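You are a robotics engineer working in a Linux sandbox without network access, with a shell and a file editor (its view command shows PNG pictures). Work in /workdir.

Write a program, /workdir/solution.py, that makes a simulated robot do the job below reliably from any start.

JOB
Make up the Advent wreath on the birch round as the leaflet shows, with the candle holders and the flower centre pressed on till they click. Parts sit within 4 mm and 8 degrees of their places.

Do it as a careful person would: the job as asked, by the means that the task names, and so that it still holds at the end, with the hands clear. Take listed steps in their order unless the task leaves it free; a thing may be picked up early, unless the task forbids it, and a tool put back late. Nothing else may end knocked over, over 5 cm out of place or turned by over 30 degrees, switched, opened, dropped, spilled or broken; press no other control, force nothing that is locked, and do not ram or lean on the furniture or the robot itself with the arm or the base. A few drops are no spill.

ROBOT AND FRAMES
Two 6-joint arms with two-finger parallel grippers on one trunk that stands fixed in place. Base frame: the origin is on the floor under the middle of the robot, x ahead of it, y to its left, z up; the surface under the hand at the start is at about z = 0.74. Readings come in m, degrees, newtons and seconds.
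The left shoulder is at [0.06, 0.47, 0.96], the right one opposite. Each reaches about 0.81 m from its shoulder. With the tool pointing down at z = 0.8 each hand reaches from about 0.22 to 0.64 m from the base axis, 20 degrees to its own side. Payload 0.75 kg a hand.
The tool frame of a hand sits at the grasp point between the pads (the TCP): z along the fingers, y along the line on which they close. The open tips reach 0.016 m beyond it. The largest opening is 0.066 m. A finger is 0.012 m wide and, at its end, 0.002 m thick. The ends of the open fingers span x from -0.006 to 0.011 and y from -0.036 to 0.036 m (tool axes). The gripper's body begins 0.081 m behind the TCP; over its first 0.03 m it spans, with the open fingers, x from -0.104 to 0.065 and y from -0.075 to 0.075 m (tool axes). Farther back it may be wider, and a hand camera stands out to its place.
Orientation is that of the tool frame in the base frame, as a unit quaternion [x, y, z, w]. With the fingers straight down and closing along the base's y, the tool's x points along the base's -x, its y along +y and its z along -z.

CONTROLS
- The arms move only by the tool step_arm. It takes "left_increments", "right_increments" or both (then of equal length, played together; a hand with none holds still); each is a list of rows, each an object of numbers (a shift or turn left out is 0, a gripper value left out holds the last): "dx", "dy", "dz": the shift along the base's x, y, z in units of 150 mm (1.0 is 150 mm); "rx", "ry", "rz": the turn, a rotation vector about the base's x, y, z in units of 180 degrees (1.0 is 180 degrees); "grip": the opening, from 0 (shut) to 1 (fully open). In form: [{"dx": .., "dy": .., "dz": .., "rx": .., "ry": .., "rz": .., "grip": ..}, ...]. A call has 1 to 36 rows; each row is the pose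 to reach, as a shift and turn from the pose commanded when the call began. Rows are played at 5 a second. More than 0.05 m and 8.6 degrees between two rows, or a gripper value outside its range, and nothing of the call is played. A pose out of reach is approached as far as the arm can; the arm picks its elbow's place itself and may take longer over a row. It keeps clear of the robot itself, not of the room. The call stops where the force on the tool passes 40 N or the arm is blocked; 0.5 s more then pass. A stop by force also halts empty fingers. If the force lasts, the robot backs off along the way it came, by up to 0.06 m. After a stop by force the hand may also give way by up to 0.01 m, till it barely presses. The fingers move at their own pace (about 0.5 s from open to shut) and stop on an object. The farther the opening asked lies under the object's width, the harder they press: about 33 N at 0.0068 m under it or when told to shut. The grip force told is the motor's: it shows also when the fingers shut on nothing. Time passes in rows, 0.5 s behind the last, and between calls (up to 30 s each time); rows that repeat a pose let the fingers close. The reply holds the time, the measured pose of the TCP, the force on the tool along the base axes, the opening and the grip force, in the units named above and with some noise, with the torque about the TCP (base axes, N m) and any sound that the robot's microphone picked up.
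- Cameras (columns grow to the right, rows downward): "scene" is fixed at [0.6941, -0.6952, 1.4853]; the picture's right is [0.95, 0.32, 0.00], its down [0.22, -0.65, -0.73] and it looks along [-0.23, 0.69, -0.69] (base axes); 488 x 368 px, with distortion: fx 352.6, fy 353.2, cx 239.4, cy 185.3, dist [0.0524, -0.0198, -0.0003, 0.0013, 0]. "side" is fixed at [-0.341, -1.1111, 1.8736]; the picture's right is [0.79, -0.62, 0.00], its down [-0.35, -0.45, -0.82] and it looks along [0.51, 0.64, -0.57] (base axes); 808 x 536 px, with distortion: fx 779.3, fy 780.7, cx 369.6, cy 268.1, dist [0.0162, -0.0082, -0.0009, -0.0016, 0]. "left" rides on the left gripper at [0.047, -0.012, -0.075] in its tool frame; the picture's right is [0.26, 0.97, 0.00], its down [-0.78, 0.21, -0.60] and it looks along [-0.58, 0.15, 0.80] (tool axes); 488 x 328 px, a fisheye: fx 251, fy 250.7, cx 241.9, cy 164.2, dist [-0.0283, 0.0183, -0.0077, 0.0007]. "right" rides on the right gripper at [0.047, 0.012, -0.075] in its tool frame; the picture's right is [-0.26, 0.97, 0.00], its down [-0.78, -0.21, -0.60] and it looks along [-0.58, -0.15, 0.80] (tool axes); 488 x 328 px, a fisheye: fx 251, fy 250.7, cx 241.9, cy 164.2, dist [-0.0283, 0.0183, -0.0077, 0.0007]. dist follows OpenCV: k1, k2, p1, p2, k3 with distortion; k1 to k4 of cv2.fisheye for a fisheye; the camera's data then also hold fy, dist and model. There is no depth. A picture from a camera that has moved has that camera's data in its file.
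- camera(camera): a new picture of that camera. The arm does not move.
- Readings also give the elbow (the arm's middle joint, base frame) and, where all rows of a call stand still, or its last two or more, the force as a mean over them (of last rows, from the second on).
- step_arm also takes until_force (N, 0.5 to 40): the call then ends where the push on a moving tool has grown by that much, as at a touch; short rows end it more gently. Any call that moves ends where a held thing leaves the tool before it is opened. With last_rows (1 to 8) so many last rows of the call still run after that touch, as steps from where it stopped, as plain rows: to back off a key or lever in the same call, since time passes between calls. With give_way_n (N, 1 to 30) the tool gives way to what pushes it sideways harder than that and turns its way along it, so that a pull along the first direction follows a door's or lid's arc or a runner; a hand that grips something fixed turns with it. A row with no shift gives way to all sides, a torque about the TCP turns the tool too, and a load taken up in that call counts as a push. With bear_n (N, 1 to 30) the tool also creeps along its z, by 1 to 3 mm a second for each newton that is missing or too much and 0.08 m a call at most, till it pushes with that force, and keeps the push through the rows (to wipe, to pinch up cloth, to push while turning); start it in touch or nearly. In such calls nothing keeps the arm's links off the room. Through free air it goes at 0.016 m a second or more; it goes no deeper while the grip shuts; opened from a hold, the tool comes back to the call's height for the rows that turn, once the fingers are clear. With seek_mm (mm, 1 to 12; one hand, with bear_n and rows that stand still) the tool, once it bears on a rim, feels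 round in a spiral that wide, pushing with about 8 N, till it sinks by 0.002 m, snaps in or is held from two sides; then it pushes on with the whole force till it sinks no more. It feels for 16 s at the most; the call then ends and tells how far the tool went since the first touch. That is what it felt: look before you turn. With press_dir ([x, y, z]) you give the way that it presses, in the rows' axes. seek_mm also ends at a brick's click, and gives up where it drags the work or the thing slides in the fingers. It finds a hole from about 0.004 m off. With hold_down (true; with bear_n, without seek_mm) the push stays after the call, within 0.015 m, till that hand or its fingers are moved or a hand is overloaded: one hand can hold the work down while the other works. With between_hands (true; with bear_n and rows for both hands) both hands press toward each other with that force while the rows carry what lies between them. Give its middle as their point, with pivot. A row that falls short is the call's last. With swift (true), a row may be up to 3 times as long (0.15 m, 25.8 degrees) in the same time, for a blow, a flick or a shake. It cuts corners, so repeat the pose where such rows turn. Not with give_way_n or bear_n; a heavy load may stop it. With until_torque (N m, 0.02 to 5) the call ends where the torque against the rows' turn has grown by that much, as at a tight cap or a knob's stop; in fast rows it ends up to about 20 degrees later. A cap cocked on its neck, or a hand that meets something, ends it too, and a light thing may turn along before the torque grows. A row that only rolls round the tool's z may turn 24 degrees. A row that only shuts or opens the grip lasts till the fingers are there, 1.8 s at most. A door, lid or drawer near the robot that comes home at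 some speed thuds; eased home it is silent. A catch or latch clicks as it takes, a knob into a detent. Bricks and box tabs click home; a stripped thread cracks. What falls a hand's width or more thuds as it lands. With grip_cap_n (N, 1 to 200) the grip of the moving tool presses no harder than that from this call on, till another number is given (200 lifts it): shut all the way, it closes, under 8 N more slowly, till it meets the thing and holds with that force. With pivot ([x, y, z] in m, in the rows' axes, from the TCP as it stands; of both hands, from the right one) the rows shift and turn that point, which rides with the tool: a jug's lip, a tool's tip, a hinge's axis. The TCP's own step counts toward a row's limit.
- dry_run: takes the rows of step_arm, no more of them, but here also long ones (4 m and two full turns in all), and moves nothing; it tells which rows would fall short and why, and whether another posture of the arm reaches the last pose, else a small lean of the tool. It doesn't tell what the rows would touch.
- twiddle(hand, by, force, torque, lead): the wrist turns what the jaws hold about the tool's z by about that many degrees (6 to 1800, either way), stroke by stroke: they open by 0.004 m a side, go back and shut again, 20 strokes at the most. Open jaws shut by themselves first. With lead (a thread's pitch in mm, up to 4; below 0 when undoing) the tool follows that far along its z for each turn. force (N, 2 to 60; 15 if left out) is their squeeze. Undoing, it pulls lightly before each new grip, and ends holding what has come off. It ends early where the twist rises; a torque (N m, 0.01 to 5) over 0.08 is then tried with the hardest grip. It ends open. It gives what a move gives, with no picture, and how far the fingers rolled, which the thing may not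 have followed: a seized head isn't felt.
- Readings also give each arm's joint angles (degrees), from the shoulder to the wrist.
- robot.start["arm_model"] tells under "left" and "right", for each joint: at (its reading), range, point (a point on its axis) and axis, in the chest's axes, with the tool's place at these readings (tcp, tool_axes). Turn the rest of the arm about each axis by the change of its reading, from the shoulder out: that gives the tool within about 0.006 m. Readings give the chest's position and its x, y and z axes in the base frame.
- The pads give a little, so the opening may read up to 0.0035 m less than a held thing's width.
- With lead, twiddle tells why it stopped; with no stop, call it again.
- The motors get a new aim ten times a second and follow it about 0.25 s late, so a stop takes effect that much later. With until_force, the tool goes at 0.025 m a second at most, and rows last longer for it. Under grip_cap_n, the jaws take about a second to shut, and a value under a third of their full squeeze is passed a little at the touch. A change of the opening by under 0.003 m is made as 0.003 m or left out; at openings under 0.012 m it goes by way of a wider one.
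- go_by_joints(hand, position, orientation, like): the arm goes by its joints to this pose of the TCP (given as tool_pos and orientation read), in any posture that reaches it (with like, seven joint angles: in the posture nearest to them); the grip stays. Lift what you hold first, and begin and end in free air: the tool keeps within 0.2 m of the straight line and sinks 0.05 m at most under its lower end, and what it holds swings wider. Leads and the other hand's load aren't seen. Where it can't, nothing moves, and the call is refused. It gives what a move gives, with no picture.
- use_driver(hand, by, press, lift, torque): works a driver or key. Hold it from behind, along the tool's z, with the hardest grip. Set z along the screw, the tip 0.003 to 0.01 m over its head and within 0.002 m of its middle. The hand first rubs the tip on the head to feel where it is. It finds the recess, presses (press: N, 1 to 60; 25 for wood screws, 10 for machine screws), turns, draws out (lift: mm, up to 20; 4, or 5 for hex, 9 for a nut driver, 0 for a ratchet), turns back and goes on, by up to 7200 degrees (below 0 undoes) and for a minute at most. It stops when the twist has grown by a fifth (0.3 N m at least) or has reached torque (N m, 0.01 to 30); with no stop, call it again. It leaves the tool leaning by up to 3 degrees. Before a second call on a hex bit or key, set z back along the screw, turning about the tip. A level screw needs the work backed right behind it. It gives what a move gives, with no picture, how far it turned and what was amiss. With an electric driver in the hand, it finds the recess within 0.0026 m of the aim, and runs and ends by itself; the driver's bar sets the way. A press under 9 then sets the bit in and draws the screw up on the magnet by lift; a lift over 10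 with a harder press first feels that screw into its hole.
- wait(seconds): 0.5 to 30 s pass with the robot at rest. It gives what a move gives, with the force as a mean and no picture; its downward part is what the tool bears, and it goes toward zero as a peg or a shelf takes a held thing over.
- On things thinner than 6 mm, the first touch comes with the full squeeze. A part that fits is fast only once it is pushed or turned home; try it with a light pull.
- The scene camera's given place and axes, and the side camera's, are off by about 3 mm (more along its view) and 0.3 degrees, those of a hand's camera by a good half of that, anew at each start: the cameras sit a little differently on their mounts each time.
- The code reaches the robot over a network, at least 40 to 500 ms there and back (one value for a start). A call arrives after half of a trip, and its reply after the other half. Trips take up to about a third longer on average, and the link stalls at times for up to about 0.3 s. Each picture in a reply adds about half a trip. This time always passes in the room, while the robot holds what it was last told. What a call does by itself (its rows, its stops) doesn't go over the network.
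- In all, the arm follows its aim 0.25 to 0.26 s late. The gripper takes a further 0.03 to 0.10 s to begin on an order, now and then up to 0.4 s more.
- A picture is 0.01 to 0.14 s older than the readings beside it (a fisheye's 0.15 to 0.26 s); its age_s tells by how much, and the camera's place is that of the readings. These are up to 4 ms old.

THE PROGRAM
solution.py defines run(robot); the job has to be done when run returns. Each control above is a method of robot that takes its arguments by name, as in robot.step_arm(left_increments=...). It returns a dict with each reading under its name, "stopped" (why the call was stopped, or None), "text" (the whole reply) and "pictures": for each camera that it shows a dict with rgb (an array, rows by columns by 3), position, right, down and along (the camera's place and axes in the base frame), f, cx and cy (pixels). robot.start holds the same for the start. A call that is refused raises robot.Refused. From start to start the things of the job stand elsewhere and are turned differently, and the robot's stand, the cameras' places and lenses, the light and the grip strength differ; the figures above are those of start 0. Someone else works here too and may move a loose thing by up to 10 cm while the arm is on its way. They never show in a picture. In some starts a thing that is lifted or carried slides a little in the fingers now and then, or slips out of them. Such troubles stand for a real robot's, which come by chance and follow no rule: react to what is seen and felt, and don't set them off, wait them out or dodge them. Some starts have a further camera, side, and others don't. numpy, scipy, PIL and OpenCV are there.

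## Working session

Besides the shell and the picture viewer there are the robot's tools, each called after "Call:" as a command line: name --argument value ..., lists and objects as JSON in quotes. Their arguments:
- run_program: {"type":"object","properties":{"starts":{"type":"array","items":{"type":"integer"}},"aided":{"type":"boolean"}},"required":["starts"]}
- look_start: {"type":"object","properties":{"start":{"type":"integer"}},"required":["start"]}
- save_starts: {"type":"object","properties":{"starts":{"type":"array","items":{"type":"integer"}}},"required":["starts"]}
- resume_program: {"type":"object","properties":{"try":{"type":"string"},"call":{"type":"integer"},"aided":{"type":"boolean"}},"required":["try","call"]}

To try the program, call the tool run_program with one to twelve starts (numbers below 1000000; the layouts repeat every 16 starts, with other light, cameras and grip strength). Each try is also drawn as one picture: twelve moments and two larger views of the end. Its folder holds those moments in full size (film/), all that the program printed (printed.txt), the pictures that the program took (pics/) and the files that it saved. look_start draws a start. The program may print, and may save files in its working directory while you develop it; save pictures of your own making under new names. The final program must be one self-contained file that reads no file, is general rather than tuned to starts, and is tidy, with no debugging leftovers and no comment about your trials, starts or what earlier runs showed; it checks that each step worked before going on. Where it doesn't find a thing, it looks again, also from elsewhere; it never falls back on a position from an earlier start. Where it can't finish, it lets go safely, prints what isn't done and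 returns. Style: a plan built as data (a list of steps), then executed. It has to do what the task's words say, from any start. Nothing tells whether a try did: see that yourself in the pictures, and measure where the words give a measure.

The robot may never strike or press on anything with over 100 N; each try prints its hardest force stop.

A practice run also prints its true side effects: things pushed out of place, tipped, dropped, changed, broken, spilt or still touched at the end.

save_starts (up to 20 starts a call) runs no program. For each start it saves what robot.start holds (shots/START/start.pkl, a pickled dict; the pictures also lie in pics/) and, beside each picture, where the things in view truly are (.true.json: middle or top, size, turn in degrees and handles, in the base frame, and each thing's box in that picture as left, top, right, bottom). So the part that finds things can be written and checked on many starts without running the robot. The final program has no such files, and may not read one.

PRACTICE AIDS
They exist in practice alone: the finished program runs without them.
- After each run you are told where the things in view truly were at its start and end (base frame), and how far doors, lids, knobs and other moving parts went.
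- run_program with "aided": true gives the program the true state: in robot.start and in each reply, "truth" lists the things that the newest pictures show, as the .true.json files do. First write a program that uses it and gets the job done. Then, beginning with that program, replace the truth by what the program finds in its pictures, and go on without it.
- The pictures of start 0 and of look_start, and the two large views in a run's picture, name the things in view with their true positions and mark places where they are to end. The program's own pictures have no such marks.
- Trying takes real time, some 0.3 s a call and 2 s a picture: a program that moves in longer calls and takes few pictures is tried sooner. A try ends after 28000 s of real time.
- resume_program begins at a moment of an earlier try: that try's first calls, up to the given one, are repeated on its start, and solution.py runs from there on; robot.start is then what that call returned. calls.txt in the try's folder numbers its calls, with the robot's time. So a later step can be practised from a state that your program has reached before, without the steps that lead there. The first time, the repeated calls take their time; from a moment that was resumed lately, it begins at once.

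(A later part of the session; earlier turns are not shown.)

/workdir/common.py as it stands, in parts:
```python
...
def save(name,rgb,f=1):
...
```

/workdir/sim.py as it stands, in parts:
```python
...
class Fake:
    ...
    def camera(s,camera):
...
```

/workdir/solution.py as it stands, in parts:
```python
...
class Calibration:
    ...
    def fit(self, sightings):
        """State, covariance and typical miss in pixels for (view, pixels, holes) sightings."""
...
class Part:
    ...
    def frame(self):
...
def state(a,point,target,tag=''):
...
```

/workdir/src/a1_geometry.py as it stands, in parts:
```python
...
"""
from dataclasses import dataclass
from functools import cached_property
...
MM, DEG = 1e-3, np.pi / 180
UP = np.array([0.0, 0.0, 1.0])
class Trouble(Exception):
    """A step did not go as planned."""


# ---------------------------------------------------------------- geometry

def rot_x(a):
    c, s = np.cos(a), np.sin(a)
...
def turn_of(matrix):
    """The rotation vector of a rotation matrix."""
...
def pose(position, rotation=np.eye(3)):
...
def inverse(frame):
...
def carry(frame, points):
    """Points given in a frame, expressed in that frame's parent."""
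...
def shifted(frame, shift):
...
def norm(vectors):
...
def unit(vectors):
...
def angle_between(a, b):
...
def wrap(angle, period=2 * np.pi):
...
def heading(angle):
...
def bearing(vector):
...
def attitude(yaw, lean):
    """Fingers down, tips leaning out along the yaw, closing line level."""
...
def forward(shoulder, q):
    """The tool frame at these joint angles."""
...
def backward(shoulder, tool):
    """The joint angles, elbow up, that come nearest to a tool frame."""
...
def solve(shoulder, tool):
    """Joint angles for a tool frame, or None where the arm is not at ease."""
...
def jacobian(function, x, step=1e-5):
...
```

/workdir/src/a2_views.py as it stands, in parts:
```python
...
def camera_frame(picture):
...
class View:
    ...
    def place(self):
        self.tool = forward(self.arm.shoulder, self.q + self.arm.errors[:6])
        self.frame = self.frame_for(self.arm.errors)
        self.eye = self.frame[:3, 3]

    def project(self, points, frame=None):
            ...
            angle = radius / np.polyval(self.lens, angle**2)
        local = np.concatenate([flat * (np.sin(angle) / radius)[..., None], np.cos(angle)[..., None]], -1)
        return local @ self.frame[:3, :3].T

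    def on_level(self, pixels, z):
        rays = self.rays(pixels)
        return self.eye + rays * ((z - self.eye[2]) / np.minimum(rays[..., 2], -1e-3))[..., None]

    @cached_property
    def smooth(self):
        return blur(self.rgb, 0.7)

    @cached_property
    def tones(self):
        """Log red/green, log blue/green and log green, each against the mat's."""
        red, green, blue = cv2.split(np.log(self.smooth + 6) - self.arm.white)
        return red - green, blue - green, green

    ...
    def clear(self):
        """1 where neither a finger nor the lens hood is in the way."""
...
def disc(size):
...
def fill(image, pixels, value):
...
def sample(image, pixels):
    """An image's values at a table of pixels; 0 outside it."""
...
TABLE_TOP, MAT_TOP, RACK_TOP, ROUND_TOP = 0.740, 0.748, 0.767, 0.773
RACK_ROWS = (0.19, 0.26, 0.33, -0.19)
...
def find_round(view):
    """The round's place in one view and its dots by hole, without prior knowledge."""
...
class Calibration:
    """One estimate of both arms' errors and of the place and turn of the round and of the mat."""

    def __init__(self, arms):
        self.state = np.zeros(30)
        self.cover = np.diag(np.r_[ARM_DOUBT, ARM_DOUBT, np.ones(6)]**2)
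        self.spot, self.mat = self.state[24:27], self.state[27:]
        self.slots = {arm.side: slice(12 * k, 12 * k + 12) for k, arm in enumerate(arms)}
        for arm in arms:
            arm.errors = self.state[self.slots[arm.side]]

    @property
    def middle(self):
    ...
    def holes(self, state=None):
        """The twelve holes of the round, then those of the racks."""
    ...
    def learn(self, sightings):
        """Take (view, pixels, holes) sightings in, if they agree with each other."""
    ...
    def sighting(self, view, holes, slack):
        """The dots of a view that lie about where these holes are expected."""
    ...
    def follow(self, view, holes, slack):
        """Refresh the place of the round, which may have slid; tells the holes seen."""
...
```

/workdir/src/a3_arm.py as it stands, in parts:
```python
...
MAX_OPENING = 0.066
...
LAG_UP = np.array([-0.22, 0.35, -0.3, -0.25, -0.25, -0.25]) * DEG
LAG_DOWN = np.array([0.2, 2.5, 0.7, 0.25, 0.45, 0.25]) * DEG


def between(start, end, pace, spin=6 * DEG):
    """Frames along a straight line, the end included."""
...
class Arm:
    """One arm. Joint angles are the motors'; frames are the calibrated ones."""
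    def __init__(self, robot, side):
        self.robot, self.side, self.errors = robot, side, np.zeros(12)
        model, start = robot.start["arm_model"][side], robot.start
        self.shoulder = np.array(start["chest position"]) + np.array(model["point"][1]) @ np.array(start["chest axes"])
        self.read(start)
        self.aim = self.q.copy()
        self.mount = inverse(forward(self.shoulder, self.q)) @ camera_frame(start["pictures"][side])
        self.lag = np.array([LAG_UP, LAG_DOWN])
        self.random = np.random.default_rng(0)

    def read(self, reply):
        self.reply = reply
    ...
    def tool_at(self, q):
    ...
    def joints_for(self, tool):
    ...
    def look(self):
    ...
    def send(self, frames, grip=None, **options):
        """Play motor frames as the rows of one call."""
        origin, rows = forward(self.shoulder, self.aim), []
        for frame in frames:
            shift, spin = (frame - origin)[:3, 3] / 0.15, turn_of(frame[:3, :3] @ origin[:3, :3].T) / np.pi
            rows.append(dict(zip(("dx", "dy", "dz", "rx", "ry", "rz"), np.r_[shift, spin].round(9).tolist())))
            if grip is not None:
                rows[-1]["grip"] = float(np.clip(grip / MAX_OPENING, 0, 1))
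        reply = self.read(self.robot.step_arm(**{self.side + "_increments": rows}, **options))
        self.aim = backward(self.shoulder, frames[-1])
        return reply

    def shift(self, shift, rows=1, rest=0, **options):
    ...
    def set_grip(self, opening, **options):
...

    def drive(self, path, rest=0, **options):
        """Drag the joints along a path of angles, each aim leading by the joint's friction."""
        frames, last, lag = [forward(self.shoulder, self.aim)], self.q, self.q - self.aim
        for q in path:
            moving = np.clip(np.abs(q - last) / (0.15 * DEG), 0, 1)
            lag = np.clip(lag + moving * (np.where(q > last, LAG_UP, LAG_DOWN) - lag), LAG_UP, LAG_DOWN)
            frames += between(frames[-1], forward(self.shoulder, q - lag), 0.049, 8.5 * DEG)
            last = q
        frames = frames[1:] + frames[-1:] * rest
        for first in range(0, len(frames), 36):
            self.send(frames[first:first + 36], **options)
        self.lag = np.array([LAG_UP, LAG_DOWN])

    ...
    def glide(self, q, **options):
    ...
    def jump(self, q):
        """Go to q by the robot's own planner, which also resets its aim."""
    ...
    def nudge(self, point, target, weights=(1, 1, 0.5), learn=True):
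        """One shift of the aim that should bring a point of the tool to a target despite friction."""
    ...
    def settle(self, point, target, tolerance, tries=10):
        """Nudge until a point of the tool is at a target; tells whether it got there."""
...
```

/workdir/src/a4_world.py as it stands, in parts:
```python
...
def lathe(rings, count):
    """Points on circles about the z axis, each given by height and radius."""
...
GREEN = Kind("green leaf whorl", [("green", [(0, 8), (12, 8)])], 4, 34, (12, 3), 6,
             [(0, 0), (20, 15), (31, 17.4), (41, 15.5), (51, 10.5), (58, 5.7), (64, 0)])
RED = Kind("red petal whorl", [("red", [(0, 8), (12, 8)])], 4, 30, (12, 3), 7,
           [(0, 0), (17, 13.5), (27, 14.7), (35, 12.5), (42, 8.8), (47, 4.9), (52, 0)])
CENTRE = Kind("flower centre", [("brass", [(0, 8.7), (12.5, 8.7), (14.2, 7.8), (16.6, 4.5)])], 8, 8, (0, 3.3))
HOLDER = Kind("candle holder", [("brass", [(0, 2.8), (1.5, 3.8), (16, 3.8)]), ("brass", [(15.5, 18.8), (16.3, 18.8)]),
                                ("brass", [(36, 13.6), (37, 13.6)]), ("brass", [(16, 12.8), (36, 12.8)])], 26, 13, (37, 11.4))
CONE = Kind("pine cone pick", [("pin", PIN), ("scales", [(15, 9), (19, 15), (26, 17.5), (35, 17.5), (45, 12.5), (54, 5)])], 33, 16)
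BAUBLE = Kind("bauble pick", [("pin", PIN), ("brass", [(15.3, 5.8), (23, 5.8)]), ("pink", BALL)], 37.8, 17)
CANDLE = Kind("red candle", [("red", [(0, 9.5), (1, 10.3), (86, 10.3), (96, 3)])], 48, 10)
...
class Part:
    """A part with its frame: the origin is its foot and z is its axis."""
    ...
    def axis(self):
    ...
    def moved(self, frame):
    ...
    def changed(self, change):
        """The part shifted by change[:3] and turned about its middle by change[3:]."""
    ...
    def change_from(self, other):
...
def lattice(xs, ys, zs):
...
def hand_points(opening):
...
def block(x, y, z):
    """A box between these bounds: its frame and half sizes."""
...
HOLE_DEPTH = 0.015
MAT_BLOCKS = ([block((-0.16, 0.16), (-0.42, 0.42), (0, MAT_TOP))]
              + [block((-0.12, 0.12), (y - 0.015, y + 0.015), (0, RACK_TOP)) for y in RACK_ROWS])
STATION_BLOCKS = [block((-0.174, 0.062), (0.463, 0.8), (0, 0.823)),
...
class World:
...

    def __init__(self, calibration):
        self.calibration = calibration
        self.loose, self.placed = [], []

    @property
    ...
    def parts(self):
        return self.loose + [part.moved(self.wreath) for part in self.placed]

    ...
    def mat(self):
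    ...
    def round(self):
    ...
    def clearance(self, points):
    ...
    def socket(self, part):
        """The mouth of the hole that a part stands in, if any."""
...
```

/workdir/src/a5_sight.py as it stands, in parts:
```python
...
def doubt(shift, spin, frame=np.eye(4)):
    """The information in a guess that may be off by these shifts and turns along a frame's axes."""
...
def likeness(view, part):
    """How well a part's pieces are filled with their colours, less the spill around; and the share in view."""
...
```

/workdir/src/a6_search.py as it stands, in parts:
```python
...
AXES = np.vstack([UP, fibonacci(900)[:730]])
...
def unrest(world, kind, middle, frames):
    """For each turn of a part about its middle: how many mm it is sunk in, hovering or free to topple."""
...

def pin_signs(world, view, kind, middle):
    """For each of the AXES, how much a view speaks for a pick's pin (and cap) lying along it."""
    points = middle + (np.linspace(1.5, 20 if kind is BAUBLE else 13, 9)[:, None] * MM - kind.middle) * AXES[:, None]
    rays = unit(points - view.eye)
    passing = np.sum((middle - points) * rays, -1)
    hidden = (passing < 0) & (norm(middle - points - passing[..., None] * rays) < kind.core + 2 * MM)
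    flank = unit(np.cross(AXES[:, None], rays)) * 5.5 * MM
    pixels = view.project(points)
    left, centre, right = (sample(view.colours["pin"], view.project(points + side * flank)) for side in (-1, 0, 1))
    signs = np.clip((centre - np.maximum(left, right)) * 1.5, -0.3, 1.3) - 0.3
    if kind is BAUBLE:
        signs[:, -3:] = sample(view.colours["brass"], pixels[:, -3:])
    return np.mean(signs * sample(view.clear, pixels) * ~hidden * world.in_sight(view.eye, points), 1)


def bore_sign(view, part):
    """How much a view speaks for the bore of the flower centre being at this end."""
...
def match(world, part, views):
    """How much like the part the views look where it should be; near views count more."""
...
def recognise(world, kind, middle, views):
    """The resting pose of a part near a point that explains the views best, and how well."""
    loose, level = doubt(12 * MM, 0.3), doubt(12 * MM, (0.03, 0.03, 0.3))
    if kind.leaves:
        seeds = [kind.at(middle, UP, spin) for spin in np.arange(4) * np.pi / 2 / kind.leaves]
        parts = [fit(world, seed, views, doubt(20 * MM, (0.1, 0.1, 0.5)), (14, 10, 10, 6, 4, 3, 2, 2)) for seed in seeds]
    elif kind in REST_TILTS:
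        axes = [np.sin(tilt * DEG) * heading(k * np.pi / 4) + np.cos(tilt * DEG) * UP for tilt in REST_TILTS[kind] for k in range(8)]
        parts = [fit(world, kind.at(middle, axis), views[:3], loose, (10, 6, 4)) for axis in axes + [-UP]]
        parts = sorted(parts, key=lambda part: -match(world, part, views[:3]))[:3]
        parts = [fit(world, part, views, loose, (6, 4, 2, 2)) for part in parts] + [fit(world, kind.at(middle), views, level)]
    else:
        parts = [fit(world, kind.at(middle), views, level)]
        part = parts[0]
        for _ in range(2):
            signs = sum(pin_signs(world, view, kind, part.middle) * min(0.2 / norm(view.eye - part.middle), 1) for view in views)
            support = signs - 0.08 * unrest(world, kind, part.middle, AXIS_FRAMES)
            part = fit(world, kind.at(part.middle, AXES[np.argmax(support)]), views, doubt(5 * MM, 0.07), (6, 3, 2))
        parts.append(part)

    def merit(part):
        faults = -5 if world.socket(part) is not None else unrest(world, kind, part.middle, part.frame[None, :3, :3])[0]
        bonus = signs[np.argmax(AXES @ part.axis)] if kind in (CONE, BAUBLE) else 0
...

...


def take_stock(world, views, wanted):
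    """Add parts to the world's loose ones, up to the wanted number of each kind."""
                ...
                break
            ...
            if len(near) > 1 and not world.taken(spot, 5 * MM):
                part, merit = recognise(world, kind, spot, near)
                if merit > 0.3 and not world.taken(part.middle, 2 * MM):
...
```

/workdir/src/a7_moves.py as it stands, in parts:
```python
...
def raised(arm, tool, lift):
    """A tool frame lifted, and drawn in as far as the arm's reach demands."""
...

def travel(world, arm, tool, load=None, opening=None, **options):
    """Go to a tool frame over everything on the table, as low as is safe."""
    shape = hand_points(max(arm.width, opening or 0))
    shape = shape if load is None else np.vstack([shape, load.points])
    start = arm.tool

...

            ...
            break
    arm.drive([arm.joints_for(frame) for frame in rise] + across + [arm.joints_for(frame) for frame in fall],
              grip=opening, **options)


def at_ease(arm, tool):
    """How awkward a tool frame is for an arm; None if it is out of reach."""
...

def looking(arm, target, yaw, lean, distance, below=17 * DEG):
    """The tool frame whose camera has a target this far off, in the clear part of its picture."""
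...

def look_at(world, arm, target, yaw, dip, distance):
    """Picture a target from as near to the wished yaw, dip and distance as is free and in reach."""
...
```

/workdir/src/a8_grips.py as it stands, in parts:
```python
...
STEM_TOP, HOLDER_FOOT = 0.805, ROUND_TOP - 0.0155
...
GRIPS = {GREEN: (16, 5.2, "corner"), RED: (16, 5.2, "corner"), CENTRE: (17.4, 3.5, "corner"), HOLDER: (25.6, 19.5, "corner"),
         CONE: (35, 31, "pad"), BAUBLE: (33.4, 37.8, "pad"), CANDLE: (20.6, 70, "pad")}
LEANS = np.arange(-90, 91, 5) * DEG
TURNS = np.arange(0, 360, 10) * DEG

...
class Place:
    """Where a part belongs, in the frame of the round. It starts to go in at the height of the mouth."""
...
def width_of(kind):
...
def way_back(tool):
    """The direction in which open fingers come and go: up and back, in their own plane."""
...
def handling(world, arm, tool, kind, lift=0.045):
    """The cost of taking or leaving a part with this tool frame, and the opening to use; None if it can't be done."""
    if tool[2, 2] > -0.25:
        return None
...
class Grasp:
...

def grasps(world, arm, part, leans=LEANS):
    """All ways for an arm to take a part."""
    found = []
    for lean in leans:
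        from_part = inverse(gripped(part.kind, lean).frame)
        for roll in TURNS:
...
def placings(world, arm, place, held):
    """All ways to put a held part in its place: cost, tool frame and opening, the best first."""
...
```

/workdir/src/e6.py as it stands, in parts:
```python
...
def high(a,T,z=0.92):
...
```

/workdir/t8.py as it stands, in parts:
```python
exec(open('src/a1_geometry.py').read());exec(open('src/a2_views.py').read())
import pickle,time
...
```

```bash
cd /workdir
python - <<'E'
p='src/a3_arm.py'; s=open(p).read()
s=s.replace('''        self.random = np.random.default_rng(0)
''','''        self.random = np.random.default_rng(0)
        self.load = self.white = None
''')
s=s.replace('''        self.aim = backward(self.shoulder, frames[-1])
        return reply
''','''        self.aim = self.q.copy() if reply["stopped"] else backward(self.shoulder, frames[-1])
        if reply["stopped"]:
            raise Stopped(reply["stopped"])
        return reply
''')
s=s.replace('''    def drive(self, path''','''    def pull(self, q, rest=1, **options):
        """Aim at joint angles, whatever holds the arm back."""
        frames = between(forward(self.shoulder, self.aim), forward(self.shoulder, q), 0.006, 2 * DEG)[-30:]
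        return self.send(frames + frames[-1:] * rest, **options)

    def relax(self):
        """Aim so that the arm neither moves nor pushes."""
        return self.pull(self.q - (LAG_UP + LAG_DOWN) / 2)

    def drive(self, path''')
s=s.replace('''LAG_DOWN = np.array([0.2, 2.5, 0.7, 0.25, 0.45, 0.25]) * DEG
''','''LAG_DOWN = np.array([0.2, 2.5, 0.7, 0.25, 0.45, 0.25]) * DEG
STIFFNESS = np.array([43, 265, 227, 10, 37, 10])
''')
open(p,'w').write(s)
p='src/a1_geometry.py'; s=open(p).read()
s=s.replace('''    """A step did not go as planned."""
''','''    """A step did not go as planned."""


class Stopped(Trouble):
    """The robot broke off a move."""
''').replace("from dataclasses import dataclass","from copy import copy\nfrom dataclasses import dataclass")
open(p,'w').write(s)
p='src/a4_world.py'; s=open(p).read()
s=s.replace('''    def __init__(self, calibration):
        self.calibration = calibration
        self.loose, self.placed = [], []
''','''    def __init__(self, arms):
        self.arms, self.calibration = arms, Calibration(arms)
        self.loose, self.filled = [], []

    def without(self, part):
        other = copy(self)
        other.loose = [loose for loose in self.loose if loose is not part]
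        return other
''').replace("[part.moved(self.wreath) for part in self.placed]","[place.part.moved(self.wreath) for place in self.filled]")
s=s.replace('''              + [block((-0.12, 0.12), (y - 0.015, y + 0.015), (0, RACK_TOP)) for y in RACK_ROWS])''','''              + [block((-0.12, 0.12), (y - 0.015, y + 0.015), (0, RACK_TOP)) for y in RACK_ROWS])''')
open(p,'w').write(s)
p='src/a6_search.py'; s=open(p).read()
s=s.replace('''    """The resting pose of a part near a point that explains the views best, and how well."""''','''    """The resting pose of a part near a point that explains the views best, how well, and whether its ends are certain."""''')
a=s.index('    def merit(part):'); b=s.index('def take_stock')
s=s[:a]+'''    def judged(part):
        socketed = world.socket(part) is not None
        faults = -5 if socketed else unrest(world, kind, part.middle, part.frame[None, :3, :3])[0]
        sign = signs[np.argmax(AXES @ part.axis)] if kind in (CONE, BAUBLE) else 0
        sign += sum(bore_sign(view, part) for view in views) if kind is CENTRE else 0
        merit = match(world, part, views) - 0.02 * faults + 0.25 * np.clip(sign, -1, 1.5) - 0.03 * part.tilt
        certain = socketed or sign > 0.6 or (kind not in (CONE, BAUBLE) and (kind is not CENTRE or part.tilt < 20 * DEG))
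        return part, merit, certain and merit > 0.4

    return max(map(judged, parts), key=lambda verdict: verdict[1])


'''+s[b:]
s=s.replace("part, merit = recognise(","part, merit, _ = recognise(")
s=s.replace('''def pin_signs(world, view, kind, middle):
    """For each of the AXES, how much a view speaks for a pick's pin (and cap) lying along it."""
    points = middle + (np.linspace(1.5, 20 if kind is BAUBLE else 13, 9)[:, None] * MM - kind.middle) * AXES[:, None]''','''def pin_signs(world, view, kind, middle, axes=AXES):
    """For each axis, how much a view speaks for a pick's pin (and cap) lying along it."""
    points = middle + (np.linspace(1.5, 20 if kind is BAUBLE else 13, 9)[:, None] * MM - kind.middle) * axes[:, None]''').replace("np.cross(AXES[:, None], rays)","np.cross(axes[:, None], rays)")
s+='''

def in_hand(world, view, held, level=None):
    """The pose of a held part in the tool frame, and its likeness; the height of its foot may be known."""
    guess, closing = held.moved(view.tool), view.tool[:3, 1]
    known = doubt(np.array([2.5, 1.5, 2.5]) * MM, np.array([2, 10, 2]) * DEG, view.tool)
    seeds = [guess.changed(np.r_[slide * guess.axis, tip * closing])
             for slide, tip in ((0, 0), (0, 0.25), (0, -0.25), (0, 0.55), (0, -0.55), (0.007, 0), (-0.007, 0), (-0.014, 0))]

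    def score(part):
        pin = pin_signs(world, view, part.kind, part.middle, part.axis[None])[0] if part.kind in (CONE, BAUBLE) else 0
        return likeness(view, part)[0] + 0.3 * pin - 2 * norm(part.middle - guess.middle) - 0.08 * angle_between(part.axis, guess.axis)

    part = max((fit(world, seed, [view], known, (12, 8, 5, 3)) for seed in seeds), key=score)
    part = fit(world, part, [view], known, (3, 2, 2), guess)
    if level is not None:
        ray = part.foot - view.eye
        part = part.moved(pose(ray * (level - part.foot[2]) / ray[2]))
        lowest = np.r_[UP, np.cross(part.foot - part.middle, UP)] / (0.3 * MM)
        part = fit(world, part, [view], known + np.outer(lowest, lowest), (3, 2, 2))
    return part.moved(inverse(view.tool)), likeness(view, part)[0]
'''
open(p,'w').write(s)
p='src/a7_moves.py'; s=open(p).read()
s=s.replace("def travel(world, arm, tool, load=None, opening=None, **options):","def travel(world, arm, tool, opening=None, **options):")
s=s.replace('''    shape = hand_points(max(arm.width, opening or 0))
    shape = shape if load is None else np.vstack([shape, load.points])
''','''    for other in world.arms:
        if other is not arm and tool is not arm.home:
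            park(world, other)
    shape = hand_points(max(arm.width, opening or 0))
    shape = shape if arm.load is None else np.vstack([shape, arm.load.points])
''')
s=s.replace('''            break
    arm.drive(''','''            break
    else:
        if tool is not arm.home:
            raise Trouble("no free way")
    arm.drive(''')
s=s.replace('''def at_ease(''','''def park(world, arm):
    if norm(arm.tool[:3, 3] - arm.home[:3, 3]) > 0.05:
        travel(world, arm, arm.home)


def at_ease(''')
a=s.index('def look_at(')
s=s[:a]+'''def look_at(world, arm, target, aside, dip, distance):
    """Picture a target from as near to the wished side, dip and distance as is free and in reach."""
    options, shape = [], hand_points(MAX_OPENING)
    for astray in np.arange(-90, 91, 15) * DEG:
        for steeper in np.array([-12, 0, 12, 25, 40]) * DEG:
            for farther in (0, 0.03, 0.07):
                for below in np.array([12, 24, 36]) * DEG:
                    yaw = bearing(target - arm.shoulder) + aside + astray
                    tool = looking(arm, target, yaw, np.pi / 2 - dip - steeper - below, distance + farther, below)
                    effort = at_ease(arm, tool)
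                    if effort is not None:
                        options.append((0.15 * effort + (astray / 0.6)**2 + (steeper / 0.25)**2 + farther / 0.04 + 2 * abs(below - 0.4), tool))
    for _, tool in sorted(options, key=lambda option: option[0]):
        eye = carry(tool, arm.mount[:3, 3])
        sight = target + unit(eye - target) * np.arange(0.045, distance, 0.01)[:, None]
        if world.clearance(sight) > 6 * MM and world.clearance(carry(tool, shape)) > 0.02:
            travel(world, arm, tool, opening=MAX_OPENING, rest=1)
            return arm.look()
    return None
'''
open(p,'w').write(s)
p='src/a3_arm.py'; s=open(p).read()
s=s.replace('''        self.load = self.white = None
''','''        self.home = pose([0.36, 0.5 * np.sign(self.shoulder[1]), 1.0], attitude(0, 10 * DEG))
        self.load = self.white = None
''')
open(p,'w').write(s)
p='src/a8_grips.py'; s=open(p).read()
s=s.replace('LEANS = np.arange(-90, 91, 5) * DEG\n','PLACING_LEANS, ALL_LEANS = np.arange(20, 71, 5) * DEG, np.arange(-130, 131, 10) * DEG\n')
s=s.replace('''    if tool[2, 2] > -0.25:''','''    if tool[2, 2] > -0.25 or abs(tool[2, 1]) > 0.65:''')
s=s.replace("def grasps(world, arm, part, leans=LEANS):","def grasps(world, arm, part, leans):").replace('''    found = []
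    for lean in leans:
''','''    found = []
    for lean in (lean for lean in leans if GRIPS[part.kind][2] == "pad" or abs(lean) < 91 * DEG):
''')
s+='''

def direct_moves(world, part, places):
    """For each place that one grasp can take a part to: the cost and that grasp."""
    moves, ends = {}, {}
    for arm in world.arms:
        for grasp in sorted(grasps(world, arm, part, PLACING_LEANS), key=lambda grasp: grasp.cost):
            cost = grasp.cost + ((grasp.lean - 35 * DEG) / (15 * DEG))**2
            for place in places:
                key = arm, place, grasp.lean, part.kind.leaves and id(grasp)
                if place not in moves or cost < moves[place][0]:
                    if key not in ends:
                        ends[key] = placings(world.without(part), arm, place, part.moved(inverse(grasp.tool)))
                    if ends[key] and (place not in moves or cost + ends[key][0][0] < moves[place][0]):
                        moves[place] = cost + ends[key][0][0], grasp
    return moves
'''
open(p,'w').write(s)
E
cat > src/a9_actions.py <<'E'


# ----------------------------------------------------------------- actions

TCP = np.zeros(3)
INSPECTION = ((-45, 42), (45, 42), (0, 28), (-85, 30), (85, 30), (0, 70))


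def nearest_arm(world, point):
    return min(world.arms, key=lambda arm: norm(arm.shoulder - point))


def inspect(world, part):
    """Look closely at a loose part till its pose is certain, and put that pose in the world."""
    arm, others, views, merit = nearest_arm(world, part.middle), world.without(part), [], 0
    for aside, dip in INSPECTION:
        view = look_at(world, arm, part.middle, aside * DEG, dip * DEG, 0.12 + 1.5 * part.kind.radius)
        views += [view] if view else []
        if view and len(views) > 1:
            found, merit, certain = recognise(others, part.kind, part.middle, views)
            debug('inspect', found, merit, certain)
            if certain or merit < 0.2:
                break
    world.loose = others.loose
    if merit < 0.3:
        raise Lost(part)
    world.loose.append(found)
    return found


def open_holes(world):
    return sorted(set(range(12)) - {place.hole for place in world.filled})


def approach(world, grasp):
    """Bring the open hand to just before a grasp and take a picture."""
    travel(world, grasp.arm, shifted(grasp.tool, 0.04 * way_back(grasp.tool)), opening=grasp.opening, rest=1)
    return grasp.arm.look()


def close_in(arm, tool):
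    """Slide the open fingers into a grasp and shut them."""
    back, point = way_back(tool), 0.01 * UP
    arm.line(shifted(tool, 0.018 * back), pace=0.008)
    arm.settle(point, carry(tool, point) + 0.016 * back, [2.5 * MM] * 3, 4)
    arm.nudge(point, carry(tool, point) + 0.006 * back)
    arm.settle(point, carry(tool, point), [1.2 * MM, 1.2 * MM, 0.9 * MM], 6)
    debug('close_in', (carry(arm.tool, point) - carry(tool, point)) / MM, turn_of(arm.tool[:3, :3] @ tool[:3, :3].T) / DEG)
    before = arm.tool
    arm.set_grip(0)
    return before


def let_go(arm, opening):
    """Open the fingers and draw them back."""
    arm.load = None
    arm.set_grip(opening)
    arm.line(shifted(arm.tool, 0.04 * way_back(arm.tool)), pace=0.007, rest=1)


def check_load(world, arm, level=None):
    """Measure the part in the fingers again; returns the picture."""
    view = arm.look()
    held, score = in_hand(world, view, arm.load, level)
    debug('in hand', held.change_from(arm.load) / np.repeat([MM, DEG], 3), score, arm.width / MM, held.moved(view.tool))
    if arm.width < width_of(held.kind) / 2:
        raise Lost(arm.load.moved(arm.tool))
    arm.load = held
    return view


def pick_up(world, part, grasp):
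    arm, view = grasp.arm, approach(world, grasp)
    seen = fit(world, part, [view], doubt([1.5 * MM, 1.5 * MM, 0.7 * MM], 1 * DEG), (8, 4, 2, 2))
    debug('pre-grasp', seen.change_from(part) / np.repeat([MM, DEG], 3), likeness(view, seen))
    if likeness(view, seen)[0] < 0.2 or norm(seen.middle - part.middle) > 5 * MM:
        raise Trouble(f"the {part.kind.name} is not where it was")
    held = seen.moved(inverse(close_in(arm, shifted(grasp.tool, seen.middle - part.middle))))
    debug('grip', arm.width / MM, arm.squeeze)
    if abs(arm.width + 2 * MM - width_of(part.kind)) > (7 if part.kind is CONE else 4) * MM:
        let_go(arm, grasp.opening + 0.008)
        raise Trouble(f"the fingers missed the {part.kind.name}")
    world.loose.remove(part)
    arm.load = held.moved(pose([0, -held.middle[1], 0]))
    arm.line(shifted(arm.tool, 0.03 * UP), pace=0.005, rest=1)
    check_load(world, arm)


def lower(arm, spot, levels):
    """Take the load's foot down over a spot, level by level; False where something holds it up."""
    for level in levels:
        for _ in range(3):
            miss = arm.nudge(arm.load.foot, np.r_[spot[:2], level], learn=False)
            debug('  lower', level / MM, miss / MM, arm.force)
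            if miss[2] < 1.5 * MM:
                break
        else:
            return False
    return True


def target_of(world, view, place):
    """A place as it is now, by a picture taken with the part in the fingers."""
    seen = world.calibration.follow(view, open_holes(world), 3 * MM)
    view.place()
    debug('holes', seen, world.calibration.miss, world.calibration.spot / [MM, MM, DEG])
    target = place.part.moved(world.wreath)
    if place.kind is CANDLE:
        holder = Part(HOLDER, pose(np.r_[target.foot[:2], HOLDER_FOOT]))
        found = fit(world, holder, [view.without(view.arm.load)], doubt([3 * MM, 3 * MM, 0.2 * MM], 0.3 * DEG), (10, 6, 3, 2, 2))
        debug('holder', (found.foot - holder.foot) / MM)
        target = target.moved(pose((found.foot - holder.foot) * [1, 1, 0]))
    return target


def line_up(world, arm, place):
    """Bring the load upright just over its place; returns that place and the opening to let go with."""
    for _ in range(4):
        options = placings(world, arm, place, arm.load)
        if not options:
            raise Trouble(f"no way to set the {place.kind.name} in as it is held")
        _, tool, opening = min(options, key=lambda option: option[0] + norm(turn_of(option[1][:3, :3] @ arm.tool[:3, :3].T)))
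        travel(world, arm, shifted(tool, (place.mouth - place.foot + 0.011) * UP), rest=1)
        target = target_of(world, check_load(world, arm), place)
        load = arm.load.moved(arm.tool)
        spin = wrap(load.change_from(target)[5], 2 * np.pi / place.kind.leaves) if place.kind.leaves else 0
        if load.tilt < 3 * DEG and abs(spin) < 3 * DEG:
            break
    return target, opening


def enter(world, arm, place):
    """Start the load into its place, feeling for the height and looking again where it won't go."""
    target, opening = line_up(world, arm, place)
    for offset in (0, 0, 1.5, -1.5, 3, -3):
        spot = target.foot + offset * MM * heading(bearing(-arm.tool[:3, 0]))
        arm.settle(arm.load.foot, np.r_[spot[:2], place.mouth + 6 * MM], [1.5 * MM, 1.5 * MM, 2 * MM], 4)
        arm.settle(arm.load.foot, np.r_[spot[:2], place.mouth + 3 * MM], [0.6 * MM, 0.6 * MM, 1.5 * MM])
        debug('hover', (carry(arm.tool, arm.load.foot) - spot) / MM)
        lower(arm, spot, place.mouth - np.array([0, 3.5, 7]) * MM)
        view = check_load(world, arm)
        if carry(arm.tool, arm.load.foot)[2] < place.mouth - (3 if place.clicks else 4) * MM:
            return target, opening
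        arm.load = in_hand(world, view, arm.load, place.mouth)[0]
        debug('blocked', arm.load.moved(view.tool))
        arm.relax()
        arm.line(shifted(arm.tool, 7 * MM * UP), rest=1)
        if arm.load.moved(arm.tool).tilt > 5 * DEG:
            target, opening = line_up(world, arm, place)
        else:
            target = target_of(world, arm.look(), place)
    raise Trouble(f"the {place.kind.name} won't go in")


def press(arm):
    """Push the load straight down, harder and harder, till it clicks."""
    start, foot = arm.tool, arm.load.foot
    try:
        for push in (6, 12, 18, 24, 30, 35):
            q = arm.joints_for(shifted(start, (carry(arm.tool, foot) - carry(start, foot)) * UP))
            lead = jacobian(lambda q: carry(arm.tool_at(q), foot), q).T @ (-push * UP) / STIFFNESS
            reply = arm.pull(q + lead - np.where(np.abs(lead) < 0.2 * DEG, 0, np.where(lead > 0, LAG_UP, LAG_DOWN)), rest=2)
            debug('  press', push, (carry(arm.tool, foot) - carry(start, foot)) / MM, arm.force, turn_of(arm.tool[:3, :3] @ start[:3, :3].T) / DEG)
            if "click" in reply["text"]:
                return True
    except Stopped:
        return "click" in arm.reply["text"]
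    finally:
        arm.relax()
    return False


def set_in(world, arm, place):
    target, opening = enter(world, arm, place)
    if place.clicks:
        debug('clicked', press(arm))
    else:
        now = carry(arm.tool, arm.load.foot)
        lower(arm, now, np.arange(now[2] - 5 * MM, place.foot + 1.5 * MM, -5 * MM))
    let_go(arm, opening)
    view = arm.look()
    world.calibration.follow(view, set(open_holes(world)) - {place.hole}, 3 * MM)
    target = place.part.moved(world.wreath)
    seen = fit(world, target, [view], doubt([1 * MM, 1 * MM, 5 * MM], 4 * DEG))
    debug('placed', seen.change_from(target) / np.repeat([MM, DEG], 3), likeness(view, seen))
    if likeness(view, seen)[0] < 0.2:
        raise Lost(target)
    world.filled.append(place)


def draw_round(world, spot):
    """Slide the round by its stem."""
    arm = world.arms[0]
    middle = world.calibration.middle
    tool = pose(middle + 0.026 * UP, attitude(bearing(middle - arm.shoulder), 35 * DEG))
    tool = shifted(tool, -0.008 * tool[:3, 2])
    view = approach(world, Grasp(0, arm, 0, tool, 0.024))
    world.calibration.follow(view, range(12), 0.01)
    tool = shifted(tool, world.calibration.middle - middle)
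    stem = carry(inverse(close_in(arm, tool)), world.calibration.middle + 0.026 * UP) * [1, 0, 1]
    debug('stem', arm.width / MM)
    start = carry(arm.tool, stem)
    goal = np.r_[spot, start[2]]
    for _ in range(12):
        left = goal - carry(arm.tool, stem)
        debug('  drag', left / MM, arm.force)
        if norm(left[:2]) < 4 * MM:
            break
        arm.shift(left * min(1, 0.03 / norm(left)), rows=5, rest=1)
    arm.relax()
    world.calibration.spot[:2] = carry(arm.tool, stem)[:2]
    let_go(arm, 0.03)
    seen = world.calibration.follow(look_at(world, arm, world.calibration.middle, 0, 55 * DEG, 0.25), range(12), 0.01)
    debug('round', seen, world.calibration.spot / [MM, MM, DEG])
E
python - <<'E'
p='/workdir/src/a1_geometry.py'; s=open(p).read()
s=s.replace('''    """The robot broke off a move."""
''','''    """The robot broke off a move."""


class Lost(Trouble):
    """A part is no longer where it was last seen."""

    def __init__(self, part):
        super().__init__(f"lost sight of the {part.kind.name}")
        self.part = part
''')
open(p,'w').write(s)
p='/workdir/src/a2_views.py'; s=open(p).read()
s=s.replace('''    @cached_property
    def colours(self):''','''    def without(self, held):
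        """This view with a part in the fingers masked out as well."""
        other, mask = copy(self), self.clear.copy()
        fill(mask, self.project(carry(self.tool, held.points)), 0)
        other.clear = cv2.erode(mask, disc(3))
        return other

    @cached_property
    def colours(self):''')
open(p,'w').write(s)
E
cat > src/z_plan.py <<'E'


# -------------------------------------------------------------------- plan

# Lean of the hand, its turn aside, the distance, and how low in the picture the round lies.
CALIBRATION_LOOKS = {"left": [(35, 0, 0.3, 17), (35, -60, 0.3, 17), (5, -30, 0.3, 32), (20, 0, 0.25, 17), (5, 30, 0.3, 32),
                              (20, 60, 0.26, 17), (35, 60, 0.3, 17)],
                     "right": [(35, 0, 0.3, 17), (35, -30, 0.3, 17), (20, -30, 0.3, 17), (20, -30, 0.3, 32), (20, 30, 0.3, 32),
                               (35, 30, 0.3, 17)]}
# Spots on the table, from the middle of the mat, and the side to look from.
SURVEY = [(-0.12, -0.22, -30), (-0.10, -0.36, 0), (0.08, -0.38, -35), (0.02, -0.30, 10), (0.14, -0.20, -10), (0.0, -0.19, 40),
          (-0.18, 0.12, 0), (-0.05, 0.19, -30), (0.13, 0.18, 10), (0.04, 0.26, 40), (0.14, 0.34, -25), (0.14, 0.50, -10),
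          (0.11, 0.56, -40), (0.03, 0.40, -30), (-0.03, 0.32, 35), (-0.13, 0.40, 0), (-0.15, 0.28, 40), (-0.22, 0.32, -20)]
STOCK = {GREEN: 1, RED: 1, CANDLE: 4, BAUBLE: 4, CONE: 4, HOLDER: 4, CENTRE: 1}


def glimpse_round(picture):
    """The rough middle of the round in a fixed camera's picture: a warm disc on the cool mat."""
    grid = lattice(range(200, 900, 5), range(-500, 500, 5), [ROUND_TOP / MM]).reshape(200, -1, 3)
    local = carry(inverse(camera_frame(picture)), grid)
    pixels = np.array([picture["cx"], picture["cy"]]) + picture["f"] * local[..., :2] / local[..., 2:]
    red, _, blue = cv2.split(np.log(sample(np.float32(picture["rgb"]), pixels) + 20))
    radius = norm(np.mgrid[-32:33, -32:33].T) * 0.005
    inner, outer = (radius > 0.09) & (radius < 0.125), (radius > 0.14) & (radius < 0.16)
    response = cv2.filter2D(red - blue, -1, inner / inner.sum() - outer / outer.sum())
    return grid.reshape(-1, 3)[np.argmax(response)]


def calibrate(world):
    """Learn the errors of both arms, and the place of the round and of the mat, from the holes."""
    calibration, sightings, spots = world.calibration, [], []
    for arm in world.arms:
        arm.jump(arm.joints_for(arm.home))
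    middle = glimpse_round(arm.robot.camera(camera="scene")["pictures"]["scene"])
    debug('glimpse', middle / MM)
    for arm in world.arms:
        for lean, aside, distance, below in CALIBRATION_LOOKS[arm.side]:
            tool = looking(arm, middle, bearing(middle - arm.shoulder) + aside * DEG, lean * DEG, distance, below * DEG)
            tool = raised(arm, tool, 0)
            if solve(arm.shoulder, tool) is not None:
                arm.glide(arm.joints_for(tool), rest=1)
                view = arm.look()
                found = find_round(view)
                if found:
                    spots.append(found[0])
                    sightings.append((view, *found[1:]))
        arm.glide(arm.joints_for(arm.home))
        if sum(view.arm is arm for view, _, _ in sightings) < 3:
            raise Trouble(f"the {arm.side} camera doesn't find the round")
    calibration.spot[:] = np.median(spots, axis=0)
    if not calibration.learn(sightings):
        raise Trouble("the views of the round don't agree")
    calibration.mat[:] = calibration.spot
    for arm in world.arms:
        ring = carry(world.mat, lathe(np.array([[MAT_TOP, 0.15]]), 36))[None]
        shades = np.vstack([sample(view.smooth, view.place().project(ring))[0] for view, _, _ in sightings if view.arm is arm])
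        arm.white = np.log(np.median(shades[(shades[:, 1] > 70) & (shades[:, 2] > 0.82 * shades[:, 1])], axis=0) + 6)
    debug('calibrated', [len(s[2]) for s in sightings], calibration.miss, calibration.spot / [MM, MM, DEG])


def survey(world):
    """Look over the table and note the parts."""
    views = []
    for x, y, aside in SURVEY:
        spot = carry(world.mat, [x, y, 0.775])
        views.append(look_at(world, nearest_arm(world, spot), spot, aside * DEG, 58 * DEG, 0.28))
    views = [view for view in views if view]
    world.calibration.learn([world.calibration.sighting(view, range(12, 24), 3 * MM) for view in views])
    take_stock(world, [view.place() for view in views], STOCK)
    debug('stock', *world.loose)


def draw_near(world):
    middle = world.calibration.middle
    draw_round(world, np.array([carry(world.mat, [-0.08, 0, 0])[0], np.clip(0.07, middle[1] - 0.028, middle[1] + 0.028)]))


def mount(world, *places):
    """Fill these places in turn, each with a part that can be brought there."""
    kind = places[0].kind
    for _ in range(len(places) + 3):
        free = [place for place in places if place not in world.filled]
        parts = sorted((part for part in world.loose if part.kind is kind), key=lambda part: round(part.tilt / 0.4))
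        if not free or not parts:
            break
        try:
            moves = {part: direct_moves(world, part, free) for part in parts}
            options = [(k, moves[part][place][0], part) for part in parts for k, place in enumerate(free) if place in moves[part]]
            if not options:
                debug('no direct move')
                break
            part = inspect(world, min(options, key=lambda option: option[:2])[2])
            moves = direct_moves(world, part, free)
            for place in free:
                if place in moves:
                    debug('MOVE', kind.name, place.hole, moves[place][1].arm.side, moves[place][1].lean / DEG, moves[place][0], place=place)
                    pick_up(world, part, moves[place][1])
                    set_in(world, moves[place][1].arm, place)
                    break
        except Trouble as trouble:
            debug('TROUBLE', trouble)
            for arm in world.arms:
                if arm.load:
                    arm.line(shifted(arm.tool, 0.02 * UP))
                    travel(world, arm, pose([0.3, 0.1 * np.sign(arm.shoulder[1]), 0.82], attitude(bearing(np.array([0.3, 0, 0]) - arm.shoulder), 0.5)))
                    let_go(arm, MAX_OPENING)


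PLAN = [("calibrate the arms", calibrate),
        ("find the parts", survey),
        ("draw the round within reach", draw_near),
        ("green whorl on the stem", mount, Place(GREEN, None, ROUND_TOP, STEM_TOP)),
        ("red whorl on the stem", mount, Place(RED, None, ROUND_TOP + 0.012, STEM_TOP, spin=-90 * DEG)),
        ("flower centre pressed on", mount, Place(CENTRE, None, ROUND_TOP + 0.024, STEM_TOP, clicks=True)),
        ("candle holders pressed in", mount, *(Place(HOLDER, hole, HOLDER_FOOT, ROUND_TOP, clicks=True) for hole in (9, 0, 6, 3))),
        ("pine cones in", mount, *(Place(CONE, hole, ROUND_TOP - HOLE_DEPTH, ROUND_TOP) for hole in (10, 7, 1, 4))),
        ("baubles in", mount, *(Place(BAUBLE, hole, ROUND_TOP - HOLE_DEPTH, ROUND_TOP) for hole in (8, 11, 2, 5))),
        ("candles in", mount, *(Place(CANDLE, hole, HOLDER_FOOT + 0.018, HOLDER_FOOT + 0.037) for hole in (0, 9, 3, 6)))]


def run(robot):
    world = World([Arm(robot, "left"), Arm(robot, "right")])
    for name, action, *details in PLAN:
        action(world, *details)
    for arm in world.arms:
        park(world, arm)
E
cat > src/dev.py <<'E'


import pickle, time, traceback
np.set_printoptions(precision=1, suppress=True, linewidth=220)
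REC = None
class Rec:
    """dev recorder"""
    def __init__(s, robot):
        s._r=robot; s.start=robot.start; s.Refused=robot.Refused; s.log=[]; s.n=0; s.t=0; s.world=None; s.f=open('debug.txt','w')
    def __getattr__(s, name):
        f=getattr(s._r,name)
        def g(**kw):
            o=f(**kw); s.n+=1; s.t=o.get('time',s.t)
            e={k:v for k,v in o.items()}; e['n']=s.n
            if name=='camera':
                e['pictures']={c:{**p,'rgb':cv2.imencode('.jpg',p['rgb'],[1,97,cv2.IMWRITE_JPEG_SAMPLING_FACTOR,cv2.IMWRITE_JPEG_SAMPLING_FACTOR_444])[1]} for c,p in o['pictures'].items()}
                w=s.world; e['world']=dict(state=w.calibration.state.copy(),loose=[(p.kind.name,p.frame) for p in w.loose],filled=[(p.kind.name,p.part.frame) for p in w.filled],
                    arms={a.side:(a.mount,a.white,a.width,a.load and (a.load.kind.name,a.load.frame)) for a in w.arms})
            s.log.append((name,kw,e))
            ex=[l for l in o['text'].split('\n') if not l.startswith(('left_','right_','chest','time','taken','truth')) and 'joints allow' not in l and 'stops so far' not in l]
            if ex or o['stopped']: debug('   #',o['stopped'],[l[:260] for l in ex])
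            return o
        return g
def show(x):
    if isinstance(x,Part): return '<%s foot %s tilt %.0f az %.0f>'%(x.kind.name,x.foot/MM,x.tilt/DEG,bearing(x.axis if not x.kind.leaves else x.frame[:3,0])/DEG)
    if isinstance(x,(float,np.floating)): return '%.2f'%x
    if isinstance(x,tuple): return '('+' '.join(map(show,x))+')'
    return str(x)
def debug(*a,**k):
    if REC is None: print(*map(show,a)); return
    line='%d|%.0f '%(REC.n,REC.t)+' '.join(map(show,a)); REC.f.write(line+'\n'); REC.f.flush()
    REC.log.append(('mark',a[0],dict(n=REC.n,parts=[(x.kind.name,x.frame) for x in a if isinstance(x,Part)])))
    if a[0] in('TROUBLE',): print(line)
_World=World
class World(_World):
    def __init__(s,arms):
        super().__init__(arms)
        if REC: REC.world=s
_run=run
def run(robot):
    global REC
    REC=Rec(robot); t0=time.process_time()
    try: (globals().get('main') or _run)(REC)
    except Exception: debug('TROUBLE',traceback.format_exc())
    finally: pickle.dump(REC.log,open('log.pkl','wb')); print('cpu %.0f s, filled %d'%(time.process_time()-t0,len(REC.world.filled)))
E
cat > build.sh <<'E'
#!/bin/bash
# build.sh dev [eN] : everything + recorder (+ experiment) ; build.sh : final (debug lines stripped)
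cd /workdir
if [ -n "$1" ]; then cat src/a*.py src/z*.py src/dev.py ${2:+src/$2.py} > solution.py; else cat src/a*.py src/z*.py | grep -v '^ *debug(' > solution.py; fi
python -m py_compile solution.py && wc -l solution.py
E
sed -i 's/        self.eye = self.frame\[:3, 3\]/        self.eye = self.frame[:3, 3]\n        return self/' src/a2_views.py
sed -i "s/        debug('clicked', press(arm))/        clicked = press(arm)\n        debug('clicked', clicked)/" src/a9_actions.py
./build.sh dev; cat > t44.py <<'E'
import common
exec(open('solution.py').read())
for s in range(16):
    st=common.load(s); print(s,glimpse_round(st['pictures']['scene'])/MM,end=' ')
E
python t44.py
```

```text
1633 solution.py
0 [565. 315. 773.] 1 [ 545. -160.  773.] 2 [565. 260. 773.] 3 [550. 305. 773.] 4 [555. 320. 773.] 5 [ 565. -155.  773.] 6 [565.  15. 773.] 7 [555. 365. 773.] 8 [ 550. -185.  773.] 9 [560. 320. 773.] 10 [550.  90. 773.] 11 [560. 295. 773.] 12 [560. 260. 773.] 13 [565.  30. 773.] 14 [550.  35. 773.] 15 [555. -55. 773.] 
```

```bash
cd /workdir && cat > t44.py <<'E'
import common
exec(open('solution.py').read())
ims=[]
for s in range(16):
    picture=common.load(s)['pictures']['scene']
    grid = lattice(range(200, 900, 5), range(-500, 500, 5), [ROUND_TOP / MM]).reshape(200, -1, 3)
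    local = carry(inverse(camera_frame(picture)), grid)
    pixels = np.array([picture["cx"], picture["cy"]]) + picture["f"] * local[..., :2] / local[..., 2:]
    ims.append(sample(picture['rgb'],pixels))
common.save('scene',np.vstack([np.hstack(ims[:8]),np.hstack(ims[8:])]))
E
python t44.py
```

```text
(no output)
```

View /workdir/v/scene.png

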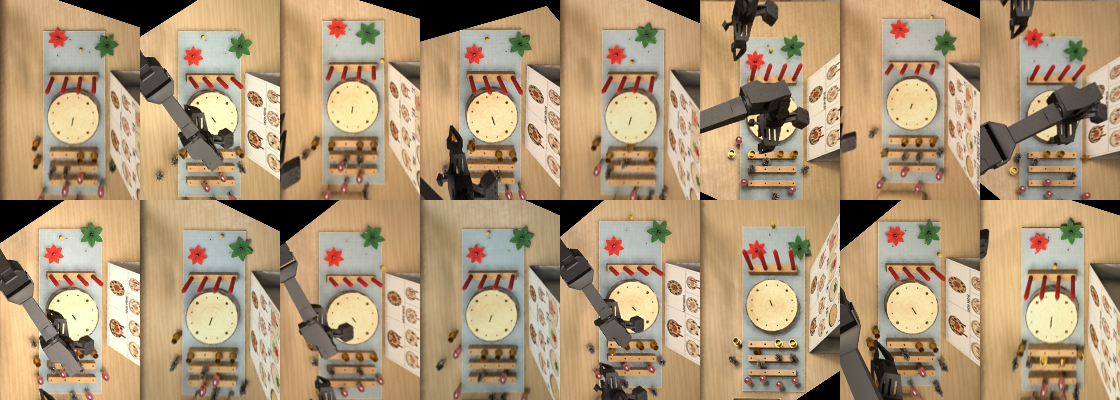

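```bash
cd /workdir && python - <<'E'
p='src/z_plan.py'; s=open(p).read()
s=s.replace("a warm disc on the cool mat","a bright disc on the duller mat")
s=s.replace('''    red, _, blue = cv2.split(np.log(sample(np.float32(picture["rgb"]), pixels) + 20))
''','''    red = np.maximum(sample(np.float32(picture["rgb"][..., 0]), pixels), np.percentile(picture["rgb"][..., 0], 30))
''').replace('''(radius > 0.09) & (radius < 0.125), (radius > 0.14) & (radius < 0.16)''','''radius < 0.125, (radius > 0.135) & (radius < 0.16)''').replace("filter2D(red - blue,","filter2D(red,")
open(p,'w').write(s)
E
./build.sh dev; cat > t44.py <<'E'
import common
exec(open('solution.py').read())
for s in range(16):
    st=common.load(s); print(s,glimpse_round(st['pictures']['scene'])/MM,end=' ')
E
python t44.py
```

```text
1633 solution.py
0 [565.  90. 773.] 1 [560.  85. 773.] 2 [560.  40. 773.] 3 [560.  85. 773.] 4 [555.  90. 773.] 5 [335. 240. 773.] 6 [555.  25. 773.] 7 [895. -80. 773.] 8 [555.  75. 773.] 9 [560.  95. 773.] 10 [560.  95. 773.] 11 [555.  80. 773.] 12 [565.  35. 773.] 13 [560.  20. 773.] 14 [555.  40. 773.] 15 [560.  85. 773.] 
```

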